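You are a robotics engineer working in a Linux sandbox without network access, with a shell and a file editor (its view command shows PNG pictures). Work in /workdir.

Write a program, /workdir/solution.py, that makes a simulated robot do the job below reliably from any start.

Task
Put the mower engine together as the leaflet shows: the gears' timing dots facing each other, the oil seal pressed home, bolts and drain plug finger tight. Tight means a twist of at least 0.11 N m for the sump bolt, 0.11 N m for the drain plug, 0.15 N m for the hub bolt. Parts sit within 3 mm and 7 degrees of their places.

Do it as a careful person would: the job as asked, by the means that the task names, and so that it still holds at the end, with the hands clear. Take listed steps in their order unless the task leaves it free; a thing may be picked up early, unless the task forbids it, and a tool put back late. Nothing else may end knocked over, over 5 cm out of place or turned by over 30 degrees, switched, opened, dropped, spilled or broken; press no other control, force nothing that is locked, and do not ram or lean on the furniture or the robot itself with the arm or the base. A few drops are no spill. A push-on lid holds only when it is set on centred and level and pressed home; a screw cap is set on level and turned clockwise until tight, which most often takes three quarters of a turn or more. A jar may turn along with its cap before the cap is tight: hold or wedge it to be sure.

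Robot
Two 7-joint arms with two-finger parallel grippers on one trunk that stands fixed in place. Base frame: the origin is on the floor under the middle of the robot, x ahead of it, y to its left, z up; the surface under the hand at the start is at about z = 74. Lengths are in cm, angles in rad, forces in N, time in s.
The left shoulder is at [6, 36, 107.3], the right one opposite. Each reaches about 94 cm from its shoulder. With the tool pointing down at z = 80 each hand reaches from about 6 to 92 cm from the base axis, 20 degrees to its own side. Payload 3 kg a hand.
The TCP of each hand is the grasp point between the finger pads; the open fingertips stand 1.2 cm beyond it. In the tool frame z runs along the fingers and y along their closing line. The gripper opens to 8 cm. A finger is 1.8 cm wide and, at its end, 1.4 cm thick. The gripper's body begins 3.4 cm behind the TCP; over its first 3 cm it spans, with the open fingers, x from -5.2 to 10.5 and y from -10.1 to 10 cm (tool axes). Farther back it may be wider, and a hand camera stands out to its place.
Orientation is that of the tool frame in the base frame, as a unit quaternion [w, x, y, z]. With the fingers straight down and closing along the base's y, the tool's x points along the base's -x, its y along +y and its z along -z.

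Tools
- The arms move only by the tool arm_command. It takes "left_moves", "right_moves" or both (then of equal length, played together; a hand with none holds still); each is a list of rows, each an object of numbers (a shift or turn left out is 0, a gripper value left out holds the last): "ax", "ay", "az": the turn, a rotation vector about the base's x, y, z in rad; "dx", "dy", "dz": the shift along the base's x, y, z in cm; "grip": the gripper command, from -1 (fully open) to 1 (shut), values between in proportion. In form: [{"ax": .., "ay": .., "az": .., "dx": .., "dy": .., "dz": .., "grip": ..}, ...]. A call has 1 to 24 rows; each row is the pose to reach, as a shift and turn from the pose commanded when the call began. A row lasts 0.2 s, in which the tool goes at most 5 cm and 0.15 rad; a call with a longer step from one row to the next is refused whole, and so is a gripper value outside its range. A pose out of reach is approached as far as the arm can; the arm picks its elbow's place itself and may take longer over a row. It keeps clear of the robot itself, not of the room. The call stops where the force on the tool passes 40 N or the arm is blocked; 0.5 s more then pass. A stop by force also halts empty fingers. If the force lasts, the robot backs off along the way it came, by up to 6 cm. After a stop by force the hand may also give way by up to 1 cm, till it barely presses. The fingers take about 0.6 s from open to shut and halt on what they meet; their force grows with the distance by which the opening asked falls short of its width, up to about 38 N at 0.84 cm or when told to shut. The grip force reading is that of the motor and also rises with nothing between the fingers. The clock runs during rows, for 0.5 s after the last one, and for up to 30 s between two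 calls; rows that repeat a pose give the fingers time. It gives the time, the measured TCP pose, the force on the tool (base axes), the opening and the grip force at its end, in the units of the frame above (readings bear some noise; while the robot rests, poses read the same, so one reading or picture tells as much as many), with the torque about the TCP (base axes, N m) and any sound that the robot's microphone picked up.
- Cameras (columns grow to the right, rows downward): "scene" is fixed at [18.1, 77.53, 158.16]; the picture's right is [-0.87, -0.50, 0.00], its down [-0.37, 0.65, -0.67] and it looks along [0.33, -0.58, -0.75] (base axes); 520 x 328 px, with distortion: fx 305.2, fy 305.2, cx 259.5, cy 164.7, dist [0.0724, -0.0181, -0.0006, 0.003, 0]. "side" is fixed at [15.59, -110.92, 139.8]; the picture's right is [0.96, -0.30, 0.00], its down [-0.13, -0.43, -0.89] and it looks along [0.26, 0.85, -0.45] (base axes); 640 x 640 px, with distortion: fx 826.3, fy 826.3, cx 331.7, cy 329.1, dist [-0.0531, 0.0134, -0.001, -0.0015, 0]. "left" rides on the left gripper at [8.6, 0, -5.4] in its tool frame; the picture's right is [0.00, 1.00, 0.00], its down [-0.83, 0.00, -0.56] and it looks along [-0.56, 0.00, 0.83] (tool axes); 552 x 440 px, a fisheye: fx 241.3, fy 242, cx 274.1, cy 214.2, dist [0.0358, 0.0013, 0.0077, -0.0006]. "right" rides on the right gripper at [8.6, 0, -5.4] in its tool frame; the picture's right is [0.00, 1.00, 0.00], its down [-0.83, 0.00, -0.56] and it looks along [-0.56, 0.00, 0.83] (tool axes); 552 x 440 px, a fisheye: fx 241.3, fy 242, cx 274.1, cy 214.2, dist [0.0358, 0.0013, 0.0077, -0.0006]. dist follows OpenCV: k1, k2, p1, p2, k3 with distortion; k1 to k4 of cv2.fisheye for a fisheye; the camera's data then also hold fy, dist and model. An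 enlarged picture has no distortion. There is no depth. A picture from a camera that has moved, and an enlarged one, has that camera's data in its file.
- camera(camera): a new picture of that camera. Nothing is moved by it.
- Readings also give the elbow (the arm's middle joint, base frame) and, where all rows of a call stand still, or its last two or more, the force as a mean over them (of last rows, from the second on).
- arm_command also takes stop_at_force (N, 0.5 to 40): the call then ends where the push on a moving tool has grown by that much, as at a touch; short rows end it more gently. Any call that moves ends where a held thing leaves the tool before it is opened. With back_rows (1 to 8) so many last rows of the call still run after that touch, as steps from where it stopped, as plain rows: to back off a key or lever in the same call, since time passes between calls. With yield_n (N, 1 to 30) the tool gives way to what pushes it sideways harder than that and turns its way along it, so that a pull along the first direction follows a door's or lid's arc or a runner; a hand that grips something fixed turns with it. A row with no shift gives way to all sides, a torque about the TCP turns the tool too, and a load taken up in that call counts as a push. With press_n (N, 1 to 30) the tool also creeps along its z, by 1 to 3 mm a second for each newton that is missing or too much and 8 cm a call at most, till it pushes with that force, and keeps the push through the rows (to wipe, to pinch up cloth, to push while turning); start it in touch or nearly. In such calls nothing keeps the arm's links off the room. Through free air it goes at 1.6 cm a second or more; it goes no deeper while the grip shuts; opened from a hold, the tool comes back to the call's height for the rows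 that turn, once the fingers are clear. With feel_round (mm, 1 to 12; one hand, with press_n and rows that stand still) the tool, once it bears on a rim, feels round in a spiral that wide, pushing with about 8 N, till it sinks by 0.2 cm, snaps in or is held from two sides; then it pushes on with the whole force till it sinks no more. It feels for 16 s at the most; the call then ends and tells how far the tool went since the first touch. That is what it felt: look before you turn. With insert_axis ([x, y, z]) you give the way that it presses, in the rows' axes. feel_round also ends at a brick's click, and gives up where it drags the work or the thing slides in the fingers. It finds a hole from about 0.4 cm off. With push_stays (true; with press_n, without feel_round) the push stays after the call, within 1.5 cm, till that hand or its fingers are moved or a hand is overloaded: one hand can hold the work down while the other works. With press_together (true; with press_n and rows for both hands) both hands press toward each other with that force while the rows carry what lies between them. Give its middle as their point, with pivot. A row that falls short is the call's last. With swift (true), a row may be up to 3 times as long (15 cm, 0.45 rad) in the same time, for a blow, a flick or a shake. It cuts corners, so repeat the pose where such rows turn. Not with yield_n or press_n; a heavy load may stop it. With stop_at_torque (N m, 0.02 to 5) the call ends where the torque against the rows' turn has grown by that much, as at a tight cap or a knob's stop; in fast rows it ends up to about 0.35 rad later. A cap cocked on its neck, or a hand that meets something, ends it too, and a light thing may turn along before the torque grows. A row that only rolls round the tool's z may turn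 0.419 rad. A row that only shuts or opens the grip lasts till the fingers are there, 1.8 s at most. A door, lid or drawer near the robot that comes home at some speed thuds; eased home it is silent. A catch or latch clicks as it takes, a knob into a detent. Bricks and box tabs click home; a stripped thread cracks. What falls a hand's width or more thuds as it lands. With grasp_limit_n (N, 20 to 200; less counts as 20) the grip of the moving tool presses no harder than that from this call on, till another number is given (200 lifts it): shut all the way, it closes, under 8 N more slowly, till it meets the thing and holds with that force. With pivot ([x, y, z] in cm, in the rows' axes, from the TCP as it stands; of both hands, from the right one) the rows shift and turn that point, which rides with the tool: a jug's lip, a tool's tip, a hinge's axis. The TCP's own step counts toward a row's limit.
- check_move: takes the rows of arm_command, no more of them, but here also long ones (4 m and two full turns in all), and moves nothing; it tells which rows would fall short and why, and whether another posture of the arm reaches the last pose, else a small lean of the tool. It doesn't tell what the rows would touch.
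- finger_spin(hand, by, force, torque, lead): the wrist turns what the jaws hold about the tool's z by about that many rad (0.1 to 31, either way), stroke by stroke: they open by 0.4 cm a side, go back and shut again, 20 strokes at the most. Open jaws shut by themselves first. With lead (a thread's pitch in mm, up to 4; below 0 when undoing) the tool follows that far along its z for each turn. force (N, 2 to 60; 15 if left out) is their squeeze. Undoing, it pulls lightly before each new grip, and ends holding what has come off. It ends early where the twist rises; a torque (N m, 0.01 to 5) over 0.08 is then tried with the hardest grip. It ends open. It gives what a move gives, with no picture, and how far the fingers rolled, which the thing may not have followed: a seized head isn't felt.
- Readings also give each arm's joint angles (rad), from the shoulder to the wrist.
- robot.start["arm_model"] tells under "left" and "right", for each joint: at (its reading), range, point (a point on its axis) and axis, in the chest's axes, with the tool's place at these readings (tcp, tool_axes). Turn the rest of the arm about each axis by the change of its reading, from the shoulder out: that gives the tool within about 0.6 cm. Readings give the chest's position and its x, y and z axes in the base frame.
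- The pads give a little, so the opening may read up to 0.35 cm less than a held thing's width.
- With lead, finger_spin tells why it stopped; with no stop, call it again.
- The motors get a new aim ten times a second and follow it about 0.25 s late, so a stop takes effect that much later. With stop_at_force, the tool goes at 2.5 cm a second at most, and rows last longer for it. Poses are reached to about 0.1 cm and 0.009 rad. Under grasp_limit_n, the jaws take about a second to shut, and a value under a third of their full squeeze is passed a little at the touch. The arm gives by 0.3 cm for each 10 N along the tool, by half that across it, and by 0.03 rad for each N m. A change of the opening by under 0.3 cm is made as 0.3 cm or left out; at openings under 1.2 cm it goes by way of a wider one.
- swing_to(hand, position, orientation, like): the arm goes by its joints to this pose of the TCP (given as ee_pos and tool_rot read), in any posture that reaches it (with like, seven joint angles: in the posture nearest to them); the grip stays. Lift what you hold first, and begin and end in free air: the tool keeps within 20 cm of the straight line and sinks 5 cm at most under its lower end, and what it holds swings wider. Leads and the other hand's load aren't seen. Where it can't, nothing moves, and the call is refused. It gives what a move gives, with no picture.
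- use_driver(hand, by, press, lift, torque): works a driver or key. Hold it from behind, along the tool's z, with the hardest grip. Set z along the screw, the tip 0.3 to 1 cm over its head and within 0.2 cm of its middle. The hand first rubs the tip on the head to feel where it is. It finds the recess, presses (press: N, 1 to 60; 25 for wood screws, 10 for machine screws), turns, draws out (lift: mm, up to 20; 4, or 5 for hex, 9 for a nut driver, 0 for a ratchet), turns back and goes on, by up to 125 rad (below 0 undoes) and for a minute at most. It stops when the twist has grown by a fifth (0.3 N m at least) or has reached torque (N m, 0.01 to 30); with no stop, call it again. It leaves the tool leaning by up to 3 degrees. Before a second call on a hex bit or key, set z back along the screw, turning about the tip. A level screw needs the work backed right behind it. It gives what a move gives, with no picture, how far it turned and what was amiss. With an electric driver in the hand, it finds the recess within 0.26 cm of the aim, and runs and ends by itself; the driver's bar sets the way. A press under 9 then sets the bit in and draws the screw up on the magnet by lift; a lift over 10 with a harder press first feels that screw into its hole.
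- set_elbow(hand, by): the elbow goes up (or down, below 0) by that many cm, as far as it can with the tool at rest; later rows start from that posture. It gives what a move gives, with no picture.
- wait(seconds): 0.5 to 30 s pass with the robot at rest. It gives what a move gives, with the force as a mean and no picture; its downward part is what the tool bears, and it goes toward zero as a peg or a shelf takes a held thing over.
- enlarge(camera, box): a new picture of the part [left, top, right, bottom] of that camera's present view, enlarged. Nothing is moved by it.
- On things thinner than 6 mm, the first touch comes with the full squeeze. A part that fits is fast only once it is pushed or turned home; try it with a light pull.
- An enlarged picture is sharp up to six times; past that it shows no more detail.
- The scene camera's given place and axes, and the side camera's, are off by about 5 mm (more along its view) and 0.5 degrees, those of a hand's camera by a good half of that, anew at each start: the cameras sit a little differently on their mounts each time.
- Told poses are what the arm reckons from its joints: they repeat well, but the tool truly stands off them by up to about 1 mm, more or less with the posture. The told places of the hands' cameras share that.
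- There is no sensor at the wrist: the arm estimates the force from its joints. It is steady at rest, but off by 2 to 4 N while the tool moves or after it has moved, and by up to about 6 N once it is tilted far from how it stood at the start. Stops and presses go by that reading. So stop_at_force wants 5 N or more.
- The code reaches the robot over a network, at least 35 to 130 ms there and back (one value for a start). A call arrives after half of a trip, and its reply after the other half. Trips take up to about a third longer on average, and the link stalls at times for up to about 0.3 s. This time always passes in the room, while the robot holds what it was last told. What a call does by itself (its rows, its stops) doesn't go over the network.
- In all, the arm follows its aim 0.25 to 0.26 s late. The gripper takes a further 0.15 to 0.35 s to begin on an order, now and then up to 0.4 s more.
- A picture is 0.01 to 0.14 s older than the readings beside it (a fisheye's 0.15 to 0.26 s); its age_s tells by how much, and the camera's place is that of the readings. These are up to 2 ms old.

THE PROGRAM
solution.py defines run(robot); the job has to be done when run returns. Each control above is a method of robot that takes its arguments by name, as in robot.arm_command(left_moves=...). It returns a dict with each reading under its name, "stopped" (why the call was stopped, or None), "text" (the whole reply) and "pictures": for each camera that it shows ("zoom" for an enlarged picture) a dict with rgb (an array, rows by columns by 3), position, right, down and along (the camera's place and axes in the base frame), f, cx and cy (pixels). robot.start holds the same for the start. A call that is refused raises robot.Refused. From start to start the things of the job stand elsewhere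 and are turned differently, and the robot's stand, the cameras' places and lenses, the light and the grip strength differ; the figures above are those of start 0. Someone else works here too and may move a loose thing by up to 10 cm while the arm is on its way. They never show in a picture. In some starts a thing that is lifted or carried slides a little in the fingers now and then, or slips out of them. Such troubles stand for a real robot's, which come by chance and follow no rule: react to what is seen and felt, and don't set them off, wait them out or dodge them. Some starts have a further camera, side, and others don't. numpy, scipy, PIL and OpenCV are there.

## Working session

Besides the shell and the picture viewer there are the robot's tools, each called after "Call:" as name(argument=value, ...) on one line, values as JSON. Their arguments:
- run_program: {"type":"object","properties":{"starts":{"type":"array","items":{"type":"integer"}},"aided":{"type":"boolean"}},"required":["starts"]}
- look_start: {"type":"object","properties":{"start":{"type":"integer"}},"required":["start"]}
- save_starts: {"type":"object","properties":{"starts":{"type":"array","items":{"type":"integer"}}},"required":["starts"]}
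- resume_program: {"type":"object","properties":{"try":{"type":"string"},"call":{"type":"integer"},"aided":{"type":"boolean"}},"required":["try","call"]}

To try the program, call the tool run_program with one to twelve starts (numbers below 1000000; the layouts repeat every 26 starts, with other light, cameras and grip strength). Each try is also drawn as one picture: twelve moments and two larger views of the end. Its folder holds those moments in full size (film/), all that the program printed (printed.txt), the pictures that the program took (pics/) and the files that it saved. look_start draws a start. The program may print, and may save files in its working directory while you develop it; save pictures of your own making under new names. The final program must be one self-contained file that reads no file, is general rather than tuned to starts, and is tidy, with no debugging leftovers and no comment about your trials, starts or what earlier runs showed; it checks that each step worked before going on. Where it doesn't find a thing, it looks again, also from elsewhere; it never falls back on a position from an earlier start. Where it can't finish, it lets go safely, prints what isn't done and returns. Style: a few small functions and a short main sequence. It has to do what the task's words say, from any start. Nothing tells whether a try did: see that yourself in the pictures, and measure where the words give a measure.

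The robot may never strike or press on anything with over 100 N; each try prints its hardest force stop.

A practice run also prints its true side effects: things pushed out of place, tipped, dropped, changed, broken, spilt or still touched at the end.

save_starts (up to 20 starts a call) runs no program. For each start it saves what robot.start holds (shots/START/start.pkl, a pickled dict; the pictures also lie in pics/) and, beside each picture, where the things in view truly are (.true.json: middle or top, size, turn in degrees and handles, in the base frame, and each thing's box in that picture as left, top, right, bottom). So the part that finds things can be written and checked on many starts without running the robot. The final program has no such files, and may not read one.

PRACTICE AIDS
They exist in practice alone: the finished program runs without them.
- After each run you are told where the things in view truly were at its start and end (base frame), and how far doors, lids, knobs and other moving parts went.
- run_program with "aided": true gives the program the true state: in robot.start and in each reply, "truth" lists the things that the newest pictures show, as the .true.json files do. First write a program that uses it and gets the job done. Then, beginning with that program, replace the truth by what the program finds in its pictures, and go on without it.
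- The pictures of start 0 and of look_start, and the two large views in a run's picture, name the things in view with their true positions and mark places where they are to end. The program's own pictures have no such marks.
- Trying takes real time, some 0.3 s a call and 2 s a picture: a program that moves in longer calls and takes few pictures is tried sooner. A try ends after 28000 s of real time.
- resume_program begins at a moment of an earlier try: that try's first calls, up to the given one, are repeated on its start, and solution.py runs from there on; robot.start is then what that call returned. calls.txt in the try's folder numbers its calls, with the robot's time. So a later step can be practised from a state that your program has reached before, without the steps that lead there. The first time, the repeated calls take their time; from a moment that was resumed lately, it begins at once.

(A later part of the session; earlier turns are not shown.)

```bash
cd /workdir && wc -l src/*.py dev/*.py && cat src/a_geometry.py src/b_models.py
```

```text
   237 src/a_geometry.py
    80 src/b_models.py
   165 src/c_vision.py
   182 src/d_arms.py
   292 src/e_planning.py
   171 src/f_handling.py
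   107 src/g_survey.py
    72 dev/ba.py
   105 dev/base.py
     5 dev/build.py
     7 dev/fits.py
    15 dev/guess0.py
    10 dev/k1.py
    56 dev/lib.py
    16 dev/mont.py
    23 dev/near.py
    14 dev/p1.py
    18 dev/p2.py
    21 dev/p3.py
    80 dev/prelude.py
    11 dev/q1.py
    11 dev/q2.py
    15 dev/q3.py
     9 dev/q4.py
    16 dev/q5.py
    11 dev/q6.py
    48 dev/shape.py
    28 dev/svy.py
     8 dev/t1.py
    26 dev/t2.py
    19 dev/t3.py
    22 dev/t4.py
    15 dev/t5.py
    23 dev/t6.py
     8 dev/v1.py
     8 dev/v10.py
    12 dev/v2.py
    18 dev/v3.py
    28 dev/v4.py
     4 dev/v5.py
    19 dev/v6.py
     6 dev/v7.py
    28 dev/v8.py
    10 dev/v9.py
    17 dev/vw.py
    59 dev/x1.py
    17 dev/x2.py
    15 dev/x3.py
     9 dev/x4.py
    24 dev/x5.py
    44 dev/x6.py
    11 dev/x7.py
    17 dev/x8.py
    11 dev/y1.py
  2303 total
"""Assemble the mower engine in the order of its leaflet.

Every part is a small model made of upright prisms. The models are fitted to the edges in the hand
cameras' pictures, and the same prisms keep the hands clear of the bench. Lengths are in cm.
"""
import collections
import functools
import itertools
import math

import cv2
import numpy as np
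from scipy.spatial.transform import Rotation

inv = np.linalg.inv
norm = np.linalg.norm
rad = math.radians
X, Y, Z = np.eye(3)


# ------------------------------------------------------------------------------------- geometry

def turn(vector):
    return Rotation.from_rotvec(vector).as_matrix()


def pose(place=(0, 0, 0), axes=np.eye(3)):
    frame = np.eye(4)
    frame[:3, :3], frame[:3, 3] = axes, place
    return frame


def flat(x, y, z=0., yaw=0.):
    return pose((x, y, z), turn(yaw * Z))


def shifted(frame, shift):
    return pose(frame[:3, 3] + shift, frame[:3, :3])


def turned(frame, vector, centre):
    """The frame turned by a rotation vector about a point."""
    rotation = turn(vector)
    return pose(centre + rotation @ (frame[:3, 3] - centre), rotation @ frame[:3, :3])


def carry(frame, points):
    return np.asarray(points) @ frame[:3, :3].T + frame[:3, 3]


def rotation_between(start, end):
    return Rotation.from_matrix(end[:3, :3] @ start[:3, :3].T).as_rotvec()


def heading(vector):
    return math.atan2(vector[1], vector[0])


def wrap(angle, period=2 * math.pi):
    return (angle + period / 2) % period - period / 2


def unit(vectors):
    return vectors / (norm(vectors, axis=-1, keepdims=True) + 1e-12)


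def tilt_of(frame):
    return math.acos(np.clip(frame[2, 2], -1, 1))


def laid(frame):
    """The frame of a lying thing, rolled so that its y axis is level."""
    axis, side = frame[:3, 2], unit(np.cross(Z, frame[:3, 2]))
    return pose(frame[:3, 3], np.c_[np.cross(side, axis), side, axis])


def grid(*ranges):
    return np.array(list(itertools.product(*ranges)), float)


def hull(circles, steps):
    angles = (np.arange(steps) + .5) * 2 * math.pi / steps
    ring = np.c_[np.cos(angles), np.sin(angles)]
    points = (circles[:, None, :2] + circles[:, None, 2:] * ring).reshape(-1, 2)
    return cv2.convexHull(points.astype('f4'))[:, 0].astype(float)


class Prism:
    """An upright solid over the hull of circles (x, y, r); with a wall thickness it is hollow."""

    def __init__(self, circles, low, high, wall=None, seen='top bottom side'):
        self.circles = np.array(circles, float).reshape(-1, 3)
        self.low, self.high, self.wall, self.seen = low, high, wall, seen
        corners = hull(self.circles, 24)
        sides = np.roll(corners, -1, 0) - corners
        self.normals = unit(np.c_[sides[:, 1], -sides[:, 0]])
        self.offsets = (self.circles[:, :2] @ self.normals.T + self.circles[:, 2:]).max(0)
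        self.middle = (corners.min(0) + corners.max(0)) / 2
        self.radius = norm(corners - self.middle, axis=1).max()

    def beside(self, points):
        """Level distance from the outer outline."""
        if len(self.circles) == 1:
            return norm(points[..., :2] - self.circles[0, :2], axis=-1) - self.circles[0, 2]
        return (points[..., :2] @ self.normals.T - self.offsets).max(-1)

    def distance(self, points):
        side = self.beside(points)
        if self.wall:
            side = np.maximum(side, -side - self.wall)
        end = np.maximum(points[..., 2] - self.high, self.low - points[..., 2])
        return np.hypot(np.maximum(side, 0), np.maximum(end, 0)) + np.minimum(np.maximum(side, end), 0)

    def hides(self, points, eye, skin=.025):
        ray = eye - points
        planes = np.r_[np.c_[self.normals, 0 * self.offsets], [Z, -Z]]
        room = np.r_[self.offsets, self.high, -self.low] - skin - points @ planes.T
        rate = ray @ planes.T + 1e-12
        enter = np.where(rate < 0, room / rate, 0).max(1, initial=0)
        leave = np.where(rate > 0, room / rate, 1).min(1, initial=1)
        hidden = enter < leave
        if self.wall:
            ends = points + np.stack([enter, leave])[..., None] * ray
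            hidden &= self.beside(ends).max(0) > skin - self.wall
        return hidden

    def outlines(self, spacing):
        """Points along the outer and the inner outline, with normals that point into the air."""
        for inset, sign in ((0, 1), (self.wall, -1))[:2 if self.wall else 1]:
            corners = hull(self.circles - [0, 0, inset], 96)
            corners = np.r_[corners, corners[:1]]
            length = np.r_[0, np.cumsum(norm(np.diff(corners, axis=0), axis=1))]
            count = max(16, int(length[-1] / spacing))
            at = (np.arange(count) + .5) * length[-1] / count
            point, ahead, behind = (np.c_[np.interp(at + d, length, corners[:, 0]),
                                          np.interp(at + d, length, corners[:, 1]), 0 * at] for d in (0, .02, -.02))
            yield point, sign * np.cross(unit(ahead - behind), Z)


class Gear(Prism):
    """A toothed disc; flank lists (radius, half width) from a tooth's root to its tip."""

    def __init__(self, count, first, flank, low, high):
        super().__init__([(0, 0, flank[-1][0] - .1)], low, high, seen='top')
        self.count, self.first, self.flank = count, first, np.array(flank)

    def outlines(self, spacing):
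        side = np.c_[self.flank, 0 * self.flank[:, 0]]
        side = np.r_[side * [1, -1, 1], side[::-1]]
        point, normal = (side[1:] + side[:-1]) / 2, np.cross(unit(side[1:] - side[:-1]), Z)
        turns = turn((self.first + np.arange(self.count) * 2 * math.pi / self.count)[:, None] * Z)
        yield (point @ turns.mT).reshape(-1, 3), (normal @ turns.mT).reshape(-1, 3)


def disc(radius, low, high, bore=0, at=(0, 0), **options):
    return Prism([(*at, radius)], low, high, radius - bore if bore else None, **options)


def box(x0, x1, y0, y1, low, high, **options):
    return Prism([(x, y, 0) for x in (x0, x1) for y in (y0, y1)], low, high, **options)


def hexagon(width, low, high, at=(0, 0), **options):
    corners = [(at[0] + width / 3 ** .5 * math.sin(a), at[1] + width / 3 ** .5 * math.cos(a), 0)
               for a in np.arange(6) * math.pi / 3]
    return Prism(corners, low, high, **options)


class Model:
    """A union of prisms, with the edges that a camera can see on it."""

    def __init__(self, prisms, spacing=.15):
        self.prisms, self.spacing = prisms, spacing
        self.height = max(prism.high for prism in prisms)
        self.radius = max(norm(prism.middle) + prism.radius for prism in prisms)

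    def distance(self, points):
        return np.min([prism.distance(points) for prism in self.prisms], 0)

    def bare(self, points, owner):
        return np.all([(prism is owner) | (prism.distance(points) > 0) for prism in self.prisms], 0)

    def hides(self, points, eye):
        return np.any([prism.hides(points, eye) for prism in self.prisms], 0)

    def creases(self):
        found = [np.zeros((0, 9))]
        for prism in self.prisms:
            for point, normal in prism.outlines(self.spacing):
                for name, z, inward in (('top', prism.high, -Z), ('bottom', prism.low, Z)):
                    if name in prism.seen:
                        edge = point + z * Z
                        bare = self.bare(edge + .03 * (normal + inward), prism)
                        found.append(np.c_[edge, np.cross(Z, normal), edge - .1 * normal][bare])
        return np.concatenate(found)

    def edges(self, eye):
        """Rows of (point, tangent, a spot on the material beside it) that are visible from eye."""
        found = [self.creases]
        for prism in self.prisms:
            x, y, radius = prism.circles[0]
            away = math.hypot(eye[0] - x, eye[1] - y)
            if 'side' in prism.seen and len(prism.circles) == 1 and away > 1.5 * radius:
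                heights = np.arange(prism.low + self.spacing / 2, prism.high, self.spacing)
                for sign in (-1, 1):
                    angle = heading((eye[0] - x, eye[1] - y)) + sign * math.acos(radius / away)
                    normal = np.array([math.cos(angle), math.sin(angle), 0])
                    edge = np.array([x, y, 0]) + radius * normal + heights[:, None] * Z
                    bare = self.bare(edge + .03 * normal, prism)
                    found.append(np.c_[edge, np.tile(Z, (len(edge), 1)), edge - .15 * normal][bare])
        found = np.concatenate(found)
        return found[~self.hides(found[:, :3], eye)]

    def on_side(self):
        """The pose in which a round thing lies on a floor, with its axis towards x."""
        profile = np.array([(z, prism.radius) for prism in self.prisms for z in (prism.low, prism.high)])
        spine = np.arange(.02, self.height, .04)
        weight = np.max([prism.radius ** 2 * (prism.low < spine) * (spine < prism.high) for prism in self.prisms], 0)
        tilts = np.radians(np.arange(40, 140, .5))
        drops = (np.outer(np.sin(tilts), profile[:, 1]) - np.outer(np.cos(tilts), profile[:, 0])).max(1)
        k = np.argmin(drops + np.cos(tilts) * np.average(spine, weights=weight) + 9 * (abs(tilts - math.pi / 2) > .6))
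        return pose(drops[k] * Z, turn(tilts[k] * Y))

    def skin(self, spacing):
        """Points spread over the outer surface."""
        found = []
        for prism in self.prisms:
            rim = next(prism.outlines(spacing))[0]
            rim = np.r_[rim, np.c_[prism.circles[:, :2], 0 * prism.circles[:, 2]]]
            heights = np.linspace(prism.low, prism.high, 2 + int((prism.high - prism.low) / spacing))
            found += [rim + z * Z for z in heights]
            axis = np.arange(-prism.radius, prism.radius, spacing)
            lid = np.array([(*(prism.middle + (x, y)), 0) for x in axis for y in axis])
            found += [lid[prism.beside(lid) < 0] + z * Z for z in (prism.low, prism.high)]
        return np.concatenate(found)


# --------------------------------------------------------------------------------------- models
# The bench frame has its origin on the bench top under the crankshaft; the cylinder points along x.

BOLT_HOLES = [(-8.03, -4.90), (4.50, 8.965), (4.29, -4.81), (-6.30, 7.866)]
DOWEL_HOLES = [(-1.924, -6.307), (-.872, 11.05)]
CAM, GOVERNOR, STRAINER, DRAIN = (0, 5.4), (-5.01, 4.04), (-5.39, -2.40), (-2.98, 5.79)


def wall(grown=0.):
    return [(*at, radius + grown) for at, radius in
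            (((0, 0), 5.79), (CAM, 5.08), (GOVERNOR, 3.18), (STRAINER, 2.98))]


def ears(holes, radius, high, bore):
    return [disc(radius, 0, high, bore, at, seen='top') for at in holes]


PLATE = box(-10.18, 8.37, -8.38, 12.77, 0, .6, seen='')
CRANK = [disc(1.25, 7, 13.9, seen='side'), disc(1.1, 13.9, 18., seen='side'), disc(.96, 18., 18.15, .61, seen='top')]
CASE = Model([Prism(wall(), 0, 8, .78, seen='top'), *ears(BOLT_HOLES, .985, 8, .435), *ears(DOWEL_HOLES, .985, 8, .53),
              *CRANK, PLATE, disc(4, 0, 6.25, seen=''), disc(1.5, 0, 7, seen=''),
              disc(1.44, 0, 7.22, 1.17, STRAINER, seen='top'), disc(.8, 0, 7, at=GOVERNOR, seen=''),
              disc(.35, 7, 10, at=GOVERNOR, seen='side'),
              box(5.6, 8.5, -3, 3, 0, 7, seen=''), box(8.3, 12.3, -4, 4, 0, 7.6, seen=''),
              *(disc(.55, 0, 1.1, at=(x, y), seen='') for x in (-9.48, 7.67) for y in (-7.68, 12.07))], .25)
RACKS = Model([box(-7.7, -4.2, -39.2, -19.4, 0, 4.75), box(-15.2, -11.7, -35.4, -27.3, 0, 1.35),
               box(-1.2, 2.3, -16.2, -12.4, 0, 3.), box(7, 10.6, 29.4, 33, 0, 2.1),
               box(4.8, 5.9, -36.8, -16.8, 0, 1.2), box(11.1, 12.2, -36.8, -16.8, 0, 1.2),
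               box(5.9, 11.1, -27.6, -26, 0, .4), disc(1.7, 0, 1.4, at=(-13.5, -21.3)),
               disc(1.2, 0, 2.2, at=(-13.5, -21.3))], .4)


def flange_bolt(tip, radius, length, flange, head, top):
    return Model([disc(tip, 0, .24, seen='bottom'), disc(radius, .24, length, seen='side bottom'),
                  disc(flange, length, length + .18, seen='top bottom'),
                  hexagon(head, length + .18, top, seen='top')], .08)


MODELS = {
    'crank gear': Model([Gear(18, rad(10), [(1.577, .164), (1.8, .134), (1.98, .06)], 0, 1.2),
                         disc(1.554, 1.2, 2.19, 1.267, seen='top side')]),
    'camshaft': Model([disc(.7, 0, 4.7, seen=''), disc(1.3, 1.6, 4.7, seen=''),
                       Gear(36, rad(5), [(3.33, .174), (3.6, .132), (3.767, .048)], 4.7, 5.8),
                       disc(.72, 5.8, 7.85, seen='top side'), disc(.525, 7.85, 8, seen='top')], .1),
    'strainer': Model([disc(.92, 0, .08, seen=''), disc(1, .08, 2.92), disc(.92, 2.92, 3, seen='top')], .1),
    'governor gear': Model([Gear(16, 0, [(1.377, .152), (1.6, .119), (1.773, .057)], 0, 1.17),
                            disc(.796, 1.17, 2.05, .374)], .1),
    'washer': Model([disc(1.9, 0, .3, 1.28)]),
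    'spool': Model([disc(1, 0, .23), disc(.65, .23, 1.31), disc(.55, 1.31, 1.41, seen='top')], .1),
    'dowel': Model([disc(.35, 0, .15, seen=''), disc(.5, .15, 2.25), disc(.35, 2.25, 2.4, seen='top')], .08),
    'gasket': Model([Prism(wall(.04), 0, .12, .87, seen='top'), *ears(BOLT_HOLES, 1.02, .12, .43),
                     *ears(DOWEL_HOLES, 1.02, .12, .5)], .25),
    'cover': Model([Prism(wall(-.4), 0, 2.96, seen='top'), Prism(wall(), 0, 1.06, seen=''),
                    *ears(BOLT_HOLES, .985, 2.96, .453), *ears(DOWEL_HOLES, .985, 1.06, .537),
                    disc(2.18, 2.96, 5.28, 1.77, seen='top side'), disc(1.9, 2.96, 4.65, 1.27, seen='top'),
                    disc(1.08, 2.96, 3.46, .65, DRAIN, seen='top')], .2),
    'sump bolt': flange_bolt(.26, .385, 4.2, .84, 1.25, 5.19),
    'drain plug': Model([disc(.6, 0, 1.2, seen='side bottom'), disc(1.14, 1.2, 1.37, seen='top bottom'),
                         hexagon(1.68, 1.37, 2.15, seen='top')], .1),
    'seal': Model([disc(1.69, 0, .76, 1.275)]),
    'pulley': Model([disc(2.4, 0, .15, 1.125, seen='bottom'), disc(1.6, .15, 1.65, 1.125, seen=''),
                     disc(2.4, 1.65, 1.8, 1.125, seen='top')]),
    'hub': Model([disc(1.6, 0, 2.45, 1.125, seen='bottom side'), disc(2.6, 2.45, 3.12, .53),
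                  disc(2.52, 3.12, 3.2, .62, seen='top')]),
    'hub bolt': flange_bolt(.35, .48, 2.4, 1.1, 1.65, 3.5),
}

HAND_BODY = [box(-2.1, 2.1, -10.1, 10.1, -5, -3.4), box(-2.6, 2.6, -10.1, 10.1, -7, -5),
             box(-3.15, 3.15, -10.1, 10.1, -10.5, -7), box(-5.25, -2, -1.7, 1.7, -8.2, -4.4)]
HAND_REAR = [box(8.3, 10.9, -1.3, 1.3, -6, -4.8), box(7.5, 10.9, -1.3, 1.3, -8.4, -6), box(3, 7.5, -.8, .8, -9.8, -7.),
             disc(4.4, -16, -10.5), box(-3, 3, -8.5, -2, -14.5, -10.7)]
BODY_SKIN = Model(HAND_BODY + HAND_REAR).skin(.9)


def fingers(opening):
    steps = ((0, 1.4, -.6, 1.2), (.3, 2.1, -1.5, -.6), (.8, 2.7, -3.4, -1.5))
    return [box(-.9, .9, side * (opening / 2 + inner), side * (opening / 2 + outer), low, high)
            for side in (-1, 1) for inner, outer, low, high in steps]
```

```bash
cd /workdir && cat src/c_vision.py src/d_arms.py
```

```text
# --------------------------------------------------------------------------------------- vision

class View:
    """One picture with its camera; mount is the correction of the camera's told place."""

    def __init__(self, picture, mount, screens=()):
        self.lens, self.rgb, self.screens = picture, picture.get('rgb'), list(screens)
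        u, _, v = np.linalg.svd(np.c_[picture['right'], picture['down'], picture['along']])
        self.told = pose(picture['position'], u @ v)
        self.set_mount(mount)

    def set_mount(self, mount):
        self.mount = np.array(mount, float)
        self.frame = self.told @ pose(mount[:3], turn(mount[3:]))
        self.eye = self.frame[:3, 3]

    def pixels(self, points):
        x, y, z = np.moveaxis((points - self.eye) @ self.frame[:3, :3], -1, 0)
        if self.lens.get('model') == 'fisheye':
            off = np.hypot(x, y) + 1e-9
            angle = np.arctan2(off, z)
            gain = angle * np.polyval([*self.lens['dist'][::-1], 1], angle ** 2) / off
        else:
            gain = 1 / np.maximum(z, .1)
        return np.stack([self.lens['f'] * gain * x + self.lens['cx'],
                         self.lens.get('fy', self.lens['f']) * gain * y + self.lens['cy']], -1)

    def scale(self, point):
        """Pixels per cm at a point."""
        return self.lens['f'] / max(2., (point - self.eye) @ self.frame[:3, 2])

    def covers(self, pixels, border=3):
        return ((pixels > border) & (pixels < np.array(self.rgb.shape[1::-1]) - 1 - border)).all(-1)

    def sees(self, points, screens=()):
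        clear = self.covers(self.pixels(points))
        for model, frame in (*self.screens, *screens):
            back = inv(frame)
            clear[clear] = ~model.hides(carry(back, points[clear]), carry(back, self.eye))
        return clear

    def tones(self):
        return cv2.GaussianBlur(np.sqrt(self.rgb.astype('f4') + 4), (0, 0), 1.1)

    def reddened(self):
        """The same view with only its redness as tones."""
        view = View(self.lens, self.mount, self.screens)
        view.tones = np.maximum(self.tones[..., :1] - self.tones[..., 1:2], -.3).repeat(3, -1)
        return view

    def sample(self, pixels):
        grid = pixels.astype('f4').reshape(len(pixels), -1, 2)
        return cv2.remap(self.tones, grid, None, cv2.INTER_LINEAR, borderMode=cv2.BORDER_REPLICATE).reshape(
            *pixels.shape[:-1], 3)

    def slopes(self):
        return [cv2.Sobel(self.tones, -1, *order, scale=1 / 8) for order in ((1, 0), (0, 1))]

    def grain(self):
        """The slope of the tones that noise alone gives."""
        return max(.02, float(np.percentile(norm(self.slopes[0][::3, ::3], axis=-1), 45)))

    def edge_maps(self):
        """How clearly each pixel lies on an edge, for eight directions of the edge's normal."""
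        dx, dy = self.slopes
        xx, xy, yy = ((a * b).sum(-1) for a, b in ((dx, dx), (dx, dy), (dy, dy)))
        across = [np.sqrt(np.maximum(0, xx * math.cos(a) ** 2 + xy * math.sin(2 * a) + yy * math.sin(a) ** 2))
                  for a in np.arange(8) * math.pi / 8]
        excess = np.stack([across[k] - 1.5 * across[k - 4] for k in range(8)], -1) - 1.5 * self.grain
        return (255 * np.tanh(np.maximum(excess, 0) / (.05 + 2 * self.grain))).astype('u1')

    def model_edges(self, model, frame, screens):
        """The visible edge points of a model, their pixel normals and spots on its material."""
        edges = model.edges(carry(inv(frame), self.eye))
        edges = edges[self.sees(carry(frame, edges[:, :3]), screens)]
        points = carry(frame, edges[:, :3])
        along = self.pixels(carry(frame, edges[:, :3] + .01 * edges[:, 3:6])) - self.pixels(points)
        return points, unit(along[:, ::-1] * [1, -1]), carry(frame, edges[:, 6:])

    def match(self, pixels, normals, reach):
        """For each pixel, how far along its normal the likeliest edge lies, and whether there is one."""
        steps = np.arange(-math.ceil(reach) - 2, math.ceil(reach) + 3.)
        profile = self.sample(pixels[:, None] + normals[:, None] * steps[:, None])
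        slope, steps = norm(profile[:, 2:] - profile[:, :-2], axis=-1) / 2, steps[2:-2]
        before, here, after = slope[:, :-2], slope[:, 1:-1], slope[:, 2:]
        peak = (here >= before) & (here > after) & (here > .02 + 2.5 * self.grain)
        best = np.argmax(peak * np.sqrt(here) * np.exp(-1.2 * (steps / reach) ** 2), 1)
        rows = np.arange(len(pixels)), best
        fraction = (before - after)[rows] / np.minimum(2 * (before - 2 * here + after)[rows], -1e-6)
        return steps[best] + np.clip(fraction, -.5, .5), peak[rows]


def search(model, views, frames, shifts, step, screens=()):
    """Edge scores of the model, for each of the frames under each of the shifts."""
    scores, counts = np.zeros((2, len(frames), len(shifts)))
    for view in views:
        width = 1 + 2 * int(.6 * step * view.scale(frames[0][:3, 3]))
        maps = cv2.dilate(view.edge_maps, cv2.getStructuringElement(cv2.MORPH_ELLIPSE, (width, width)))
        for k, frame in enumerate(frames):
            points, normals, _ = view.model_edges(model, frame, screens)
            some = slice(None, None, 1 + len(points) // 160)
            pixels = view.pixels(points[some] + shifts[:, None])
            inside = view.covers(pixels)
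            u, v = np.moveaxis((pixels + .5).astype(int) * inside[..., None], -1, 0)
            way = np.round(np.arctan2(normals[some, 1], normals[some, 0]) * 8 / math.pi).astype(int) % 8
            scores[k] += (maps[v, u, way] * inside).sum(1) / 255
            counts[k] += inside.sum(1)
    return scores / np.maximum(counts, 1 + .6 * counts.max())


def likeliest(model, views, frames, shifts, step, screens=(), pull=.05):
    """The best of the searched poses; pull is what a cm of shift costs."""
    scores = search(model, views, frames, shifts, step, screens) - pull * norm(shifts, axis=1)
    k, j = np.unravel_index(scores.argmax(), scores.shape)
    return shifted(frames[k], shifts[j])


def refine(model, views, frame, slack, reach=.3, screens=(), axes=np.eye(3), centre=(0, 0, 0)):
    """Fit a model's pose to the pictures' edges; returns the pose and the share of edges that fit.

    slack is the spread of shift and turn (about centre) along the given axes. Six more numbers
    set the cameras' mount free as well.
    """
    slack = np.r_[slack, np.zeros(12 - len(slack))]
    free, mount, middle = np.flatnonzero(slack), views[0].mount, carry(frame, centre)

    def state(x):
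        for view in views if slack[6:].any() else ():
            view.set_mount(mount + x[6:])
        return shifted(turned(frame, axes @ x[3:6], middle), axes @ x[:3])

    x, share = np.zeros(12), 0.
    for spread in np.geomspace(reach, .05, 3 + int(reach / .1)).tolist() + [.05]:
        now, pairs, total = state(x), [], 0
        for view in views:
            points, normals, _ = view.model_edges(model, now, screens)
            total += len(points)
            if len(points):
                width, pixels = max(2., spread * view.scale(middle)), view.pixels(points)
                offset, found = view.match(pixels, normals, width)
                goals = (pixels * normals).sum(1) + offset
                pairs.append((view, carry(inv(now), points[found]), normals[found], goals[found], .3 * width))

        def misses(x):
            now = state(x)
            return np.concatenate([((view.pixels(carry(now, points)) * normals).sum(1) - goals) / sigma
                                   for view, points, normals, goals, sigma in pairs])

        if sum(len(pair[1]) for pair in pairs) < 12:
            return frame, 0.
        miss, prior = misses(x), x[free] / slack[free]
        rates = np.array([(misses(x + 1e-3 * slack * (np.arange(12) == k)) - miss) / 1e-3 for k in free]).T
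        step = np.zeros(len(free))
        for _ in range(6):
            weighted = rates.T * .3 / (1 + (miss + rates @ step) ** 2) ** 1.5
            step = -np.linalg.solve(weighted @ rates + np.eye(len(free)), weighted @ miss + prior)
        x[free] += step * slack[free]
        share = np.exp(-(miss + rates @ step) ** 2 / 8).sum() / total
    return state(x), share


# ----------------------------------------------------------------------------------------- arms

DOWN = pose(axes=np.diag([-1., 1., -1.]))
CAMERA_PLACE = (8.6, 0, -5.4)


class Trouble(Exception):
    """A step went wrong; the text says how."""


class Arm:
    """The kinematics of one arm, for many postures at once."""

    def __init__(self, start, name):
        model, chest = start['arm_model'][name], pose(start['chest position'], np.array(start['chest axes']).T)
        self.zero, self.range = np.array(model['at']), np.array(model['range'])
        self.points, self.axes = carry(chest, model['point']), unit(np.array(model['axis']) @ chest[:3, :3].T)
        self.tool = chest @ pose(model['tcp'], np.array(model['tool_axes']).T)
        self.shoulder = self.points[0]

    def forward(self, joints):
        frames = np.tile(np.eye(4), (len(joints), 1, 1))
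        points, axes = np.zeros((2, len(joints), 7, 3))
        for k in range(7):
            axes[:, k] = frames[:, :3, :3] @ self.axes[k]
            points[:, k] = frames[:, :3, :3] @ self.points[k] + frames[:, :3, 3]
            frames[:, :3, 3] -= points[:, k]
            frames[:, :3] = turn(axes[:, k] * (joints[:, k] - self.zero[k])[:, None]) @ frames[:, :3]
            frames[:, :3, 3] += points[:, k]
        return frames @ self.tool, points, axes

    def solve(self, goals, joints, rounds=30):
        """Postures for the goals from the given ones, and their strain (inf where none is found)."""
        low, high = (self.range + [.1, -.1]).T
        for step in range(rounds + 1):
            tools, points, axes = self.forward(joints)
            error = np.c_[(goals[:, :3, 3] - tools[:, :3, 3]) / 30,
                          Rotation.from_matrix(goals[:, :3, :3] @ tools[:, :3, :3].mT).as_rotvec()]
            pinch = np.maximum(0, low + .4 - joints) - np.maximum(0, joints - high + .4)
            if step == rounds:
                strain = 4 * (pinch ** 2).sum(1) + .3 * joints[:, 2] ** 2 + .1 * joints[:, 4] ** 2
                return joints, np.where((norm(error, axis=1) < .004) & (joints[:, 3] > .55), strain, np.inf)
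            rates = np.concatenate([np.cross(axes, tools[:, None, :3, 3] - points) / 30, axes], 2).mT
            ease = (pinch - joints * [0, 0, .15, 0, .05, 0, 0]) * (step < rounds - 8)
            rest = error - (rates @ ease[..., None])[..., 0]
            change = ease + (rates.mT @ np.linalg.solve(rates @ rates.mT + 1e-3 * np.eye(6), rest[..., None]))[..., 0]
            joints = np.clip(joints + change / np.maximum(1, 2.5 * abs(change).max(1, keepdims=True)), low, high)

    def postures(self, goals):
        """The easiest posture for each goal, and its strain."""
        seeds = np.tile([0, .3, 0, 1.7, 0, 1.2, 0], (3, len(goals), 1))
        seeds[..., 0] = np.arctan2(*(goals[:, 1::-1, 3] - self.shoulder[1::-1]).T) * self.axes[0, 2]
        seeds[..., 6] = np.array([-2.7, -.8, 1.1])[:, None]
        joints, strain = self.solve(np.tile(goals, (3, 1, 1)), seeds.reshape(-1, 7))
        best = strain.reshape(3, -1).argmin(0) * len(goals) + np.arange(len(goals))
        return joints[best], strain[best]

    def balls(self, joints):
        """Centres of balls of about 5.5 cm radius that fill the forearm and the wrist."""
        _, points, axes = self.forward(joints)
        elbow, wrist, across = points[:, 3], points[:, 4], axes[:, 5]
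        return np.stack([wrist + share * (elbow - wrist) + side * across
                         for share in (0, .2, .4) for side in (-7, 0, 7)], 1)


class Hand:
    """One arm with its gripper and camera."""

    def __init__(self, robot, name, readings):
        self.robot, self.name, self.readings = robot, name, readings
        self.arm, self.mount = Arm(robot.start, name), np.zeros(6)
        self.lens = {key: value for key, value in robot.start['pictures'][name].items() if key != 'rgb'}
        self.size = np.array(robot.start['pictures'][name]['rgb'].shape[1::-1])
        self.offset, told = np.zeros(3), View(self.lens, self.mount).told
        self.offset = told[:3, 3] - carry(self.tool, CAMERA_PLACE)
        self.camera, self.aim = inv(self.tool) @ told, self.tool

    def call(self, control, **arguments):
        reply = getattr(self.robot, control)(**arguments)
        self.readings.update(reply)
        return reply

    def reading(self, name):
        return np.array(self.readings[f'{self.name}_{name}'])

    @property
    def tool(self):
        """The tool's pose, as the camera's told place has it."""
        axes = Rotation.from_quat(np.roll(self.reading('tool_rot'), -1)).as_matrix()
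        return pose(self.reading('ee_pos') + self.offset, axes)

    @property
    def opening(self):
        return float(self.reading('opening'))

    def note_aim(self, aim, reply):
        """Keep track of the commanded pose; after a stop it is the measured one."""
        near = norm((aim - self.tool)[:3, 3]) < .3 and norm(rotation_between(aim, self.tool)) < .03
        self.aim = aim if near and not reply['stopped'] else self.tool
        return not reply['stopped']

    def send(self, steps, grip=None, **options):
        """Play rows of shift and turn; returns whether nothing stopped them."""
        rows = [dict(zip(('dx', 'dy', 'dz', 'ax', 'ay', 'az'), map(float, step))) for step in steps]
        if grip is not None:
            for row, opening in zip(rows, np.broadcast_to(grip, len(rows))):
                row['grip'] = float(np.clip(1 - opening / 4, -1, 1))
        reply = self.call('arm_command', **{self.name + '_moves': rows}, **options)
        aim = shifted(turned(self.aim, steps[-1][3:], self.aim[:3, 3]), steps[-1][:3])
        return self.note_aim(self.tool if 'press_n' in options else aim, reply)

    def grip(self, opening, **options):
        self.send(np.zeros((2, 6)), opening, **options)

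    def move(self, goal, guard=None, stride=3., **options):
        """Go straight to a pose; a guard stops at that force. Returns whether nothing stopped it."""
        way = np.r_[goal[:3, 3] - self.aim[:3, 3], rotation_between(self.aim, goal)]
        count = math.ceil(max(norm(way[:3]) / stride, norm(way[3:]) / .12, 1))
        if guard:
            options['stop_at_force'] = guard
        for done in range(0, count, 22):
            shares = np.minimum(np.arange(1, min(22, count - done) + 3), min(22, count - done)) / count
            if not self.send(shares[:, None] * way, **options):
                return False
        return True

    def creep(self, goal, guard=10., stride=1.):
        """A guarded move that goes on as long as it gains ground. Returns the distance still to go."""
        left = math.inf
        for _ in range(6):
            free = self.move(goal, guard, stride)
            before, left = left, norm(goal[:3, 3] - self.tool[:3, 3])
            if free or left < .05 or left > before - .08:
                break
        return left

    def press(self, force, rows=12):
        """Push straight down, giving way to the sides; the push stays on afterwards."""
        self.send(np.zeros((rows, 6)), press_n=force, yield_n=2, insert_axis=[0, 0, -1])

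    def stroke(self, start, opening, angle, torque):
        """Let go, roll back to the start pose, grip and roll clockwise; returns whether the torque ended it."""
        back = rotation_between(self.aim, start) @ self.aim[:3, 2]
        roll, rest = np.r_[0, 0, 0, self.aim[:3, 2]], np.r_[(start - self.aim)[:3, 3], rotation_between(self.aim, start)]
        rows = [0 * roll, *np.outer(np.linspace(0, back, math.ceil(abs(back) / .41) + 1)[1:], roll), rest, rest]
        if not self.send(rows, [opening] * (len(rows) - 1) + [0], grasp_limit_n=200):
            raise Trouble('the hand met something as it turned')
        rows = np.outer(np.linspace(0, angle, math.ceil(angle / .41) + 1)[1:], np.r_[0, 0, 0, self.aim[:3, 2]])
        return not self.send(rows, stop_at_torque=torque)

    def swing(self, goal, joints):
        turn_to = np.roll(Rotation.from_matrix(goal[:3, :3]).as_quat(), 1)
        reply = self.call('swing_to', hand=self.name, position=(goal[:3, 3] - self.offset).tolist(),
                          orientation=turn_to.tolist(), like=joints.tolist())
        return self.note_aim(goal, reply)

    def view_from(self, tool):
        """What the camera would see from a pose of the tool; it has no picture."""
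        camera = tool @ self.camera
        axes = dict(zip(('right', 'down', 'along', 'position'), camera[:3].T))
        return View({**self.lens, **axes}, self.mount, [(Model(HAND_BODY + fingers(self.opening)), tool)])

    def framed(self, pixels):
        """Which pixels lie in the part of the picture that the hand leaves free."""
        return (pixels > 10).all(-1) & (pixels < (self.size[0] - 10, self.lens['cy'] + 70)).all(-1)

    def look(self, points=None):
        """An enlarged picture that takes in the points, or else the whole picture."""
        aim = self.view_from(self.tool)
        if points is None:
            picture = self.call('camera', camera=self.name)['pictures'][self.name]
        else:
            pixels = np.clip(aim.pixels(points), 20, (self.size[0] - 20, self.lens['cy'] + 135))
            half = np.clip(np.ptp(pixels, axis=0).max() / 2, 46, 170)
            middle = np.clip((pixels.min(0) + pixels.max(0)) / 2, half, self.size - half)
            frame = np.r_[middle - half, middle + half].astype(int).tolist()
            picture = self.call('enlarge', camera=self.name, box=frame)['pictures']['zoom']
        drift = picture['position'] - carry(self.tool, CAMERA_PLACE)
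        self.offset, self.aim = self.offset + drift, shifted(self.aim, drift / 2)
        return View(picture, self.mount, self.view_from(self.tool).screens)
```

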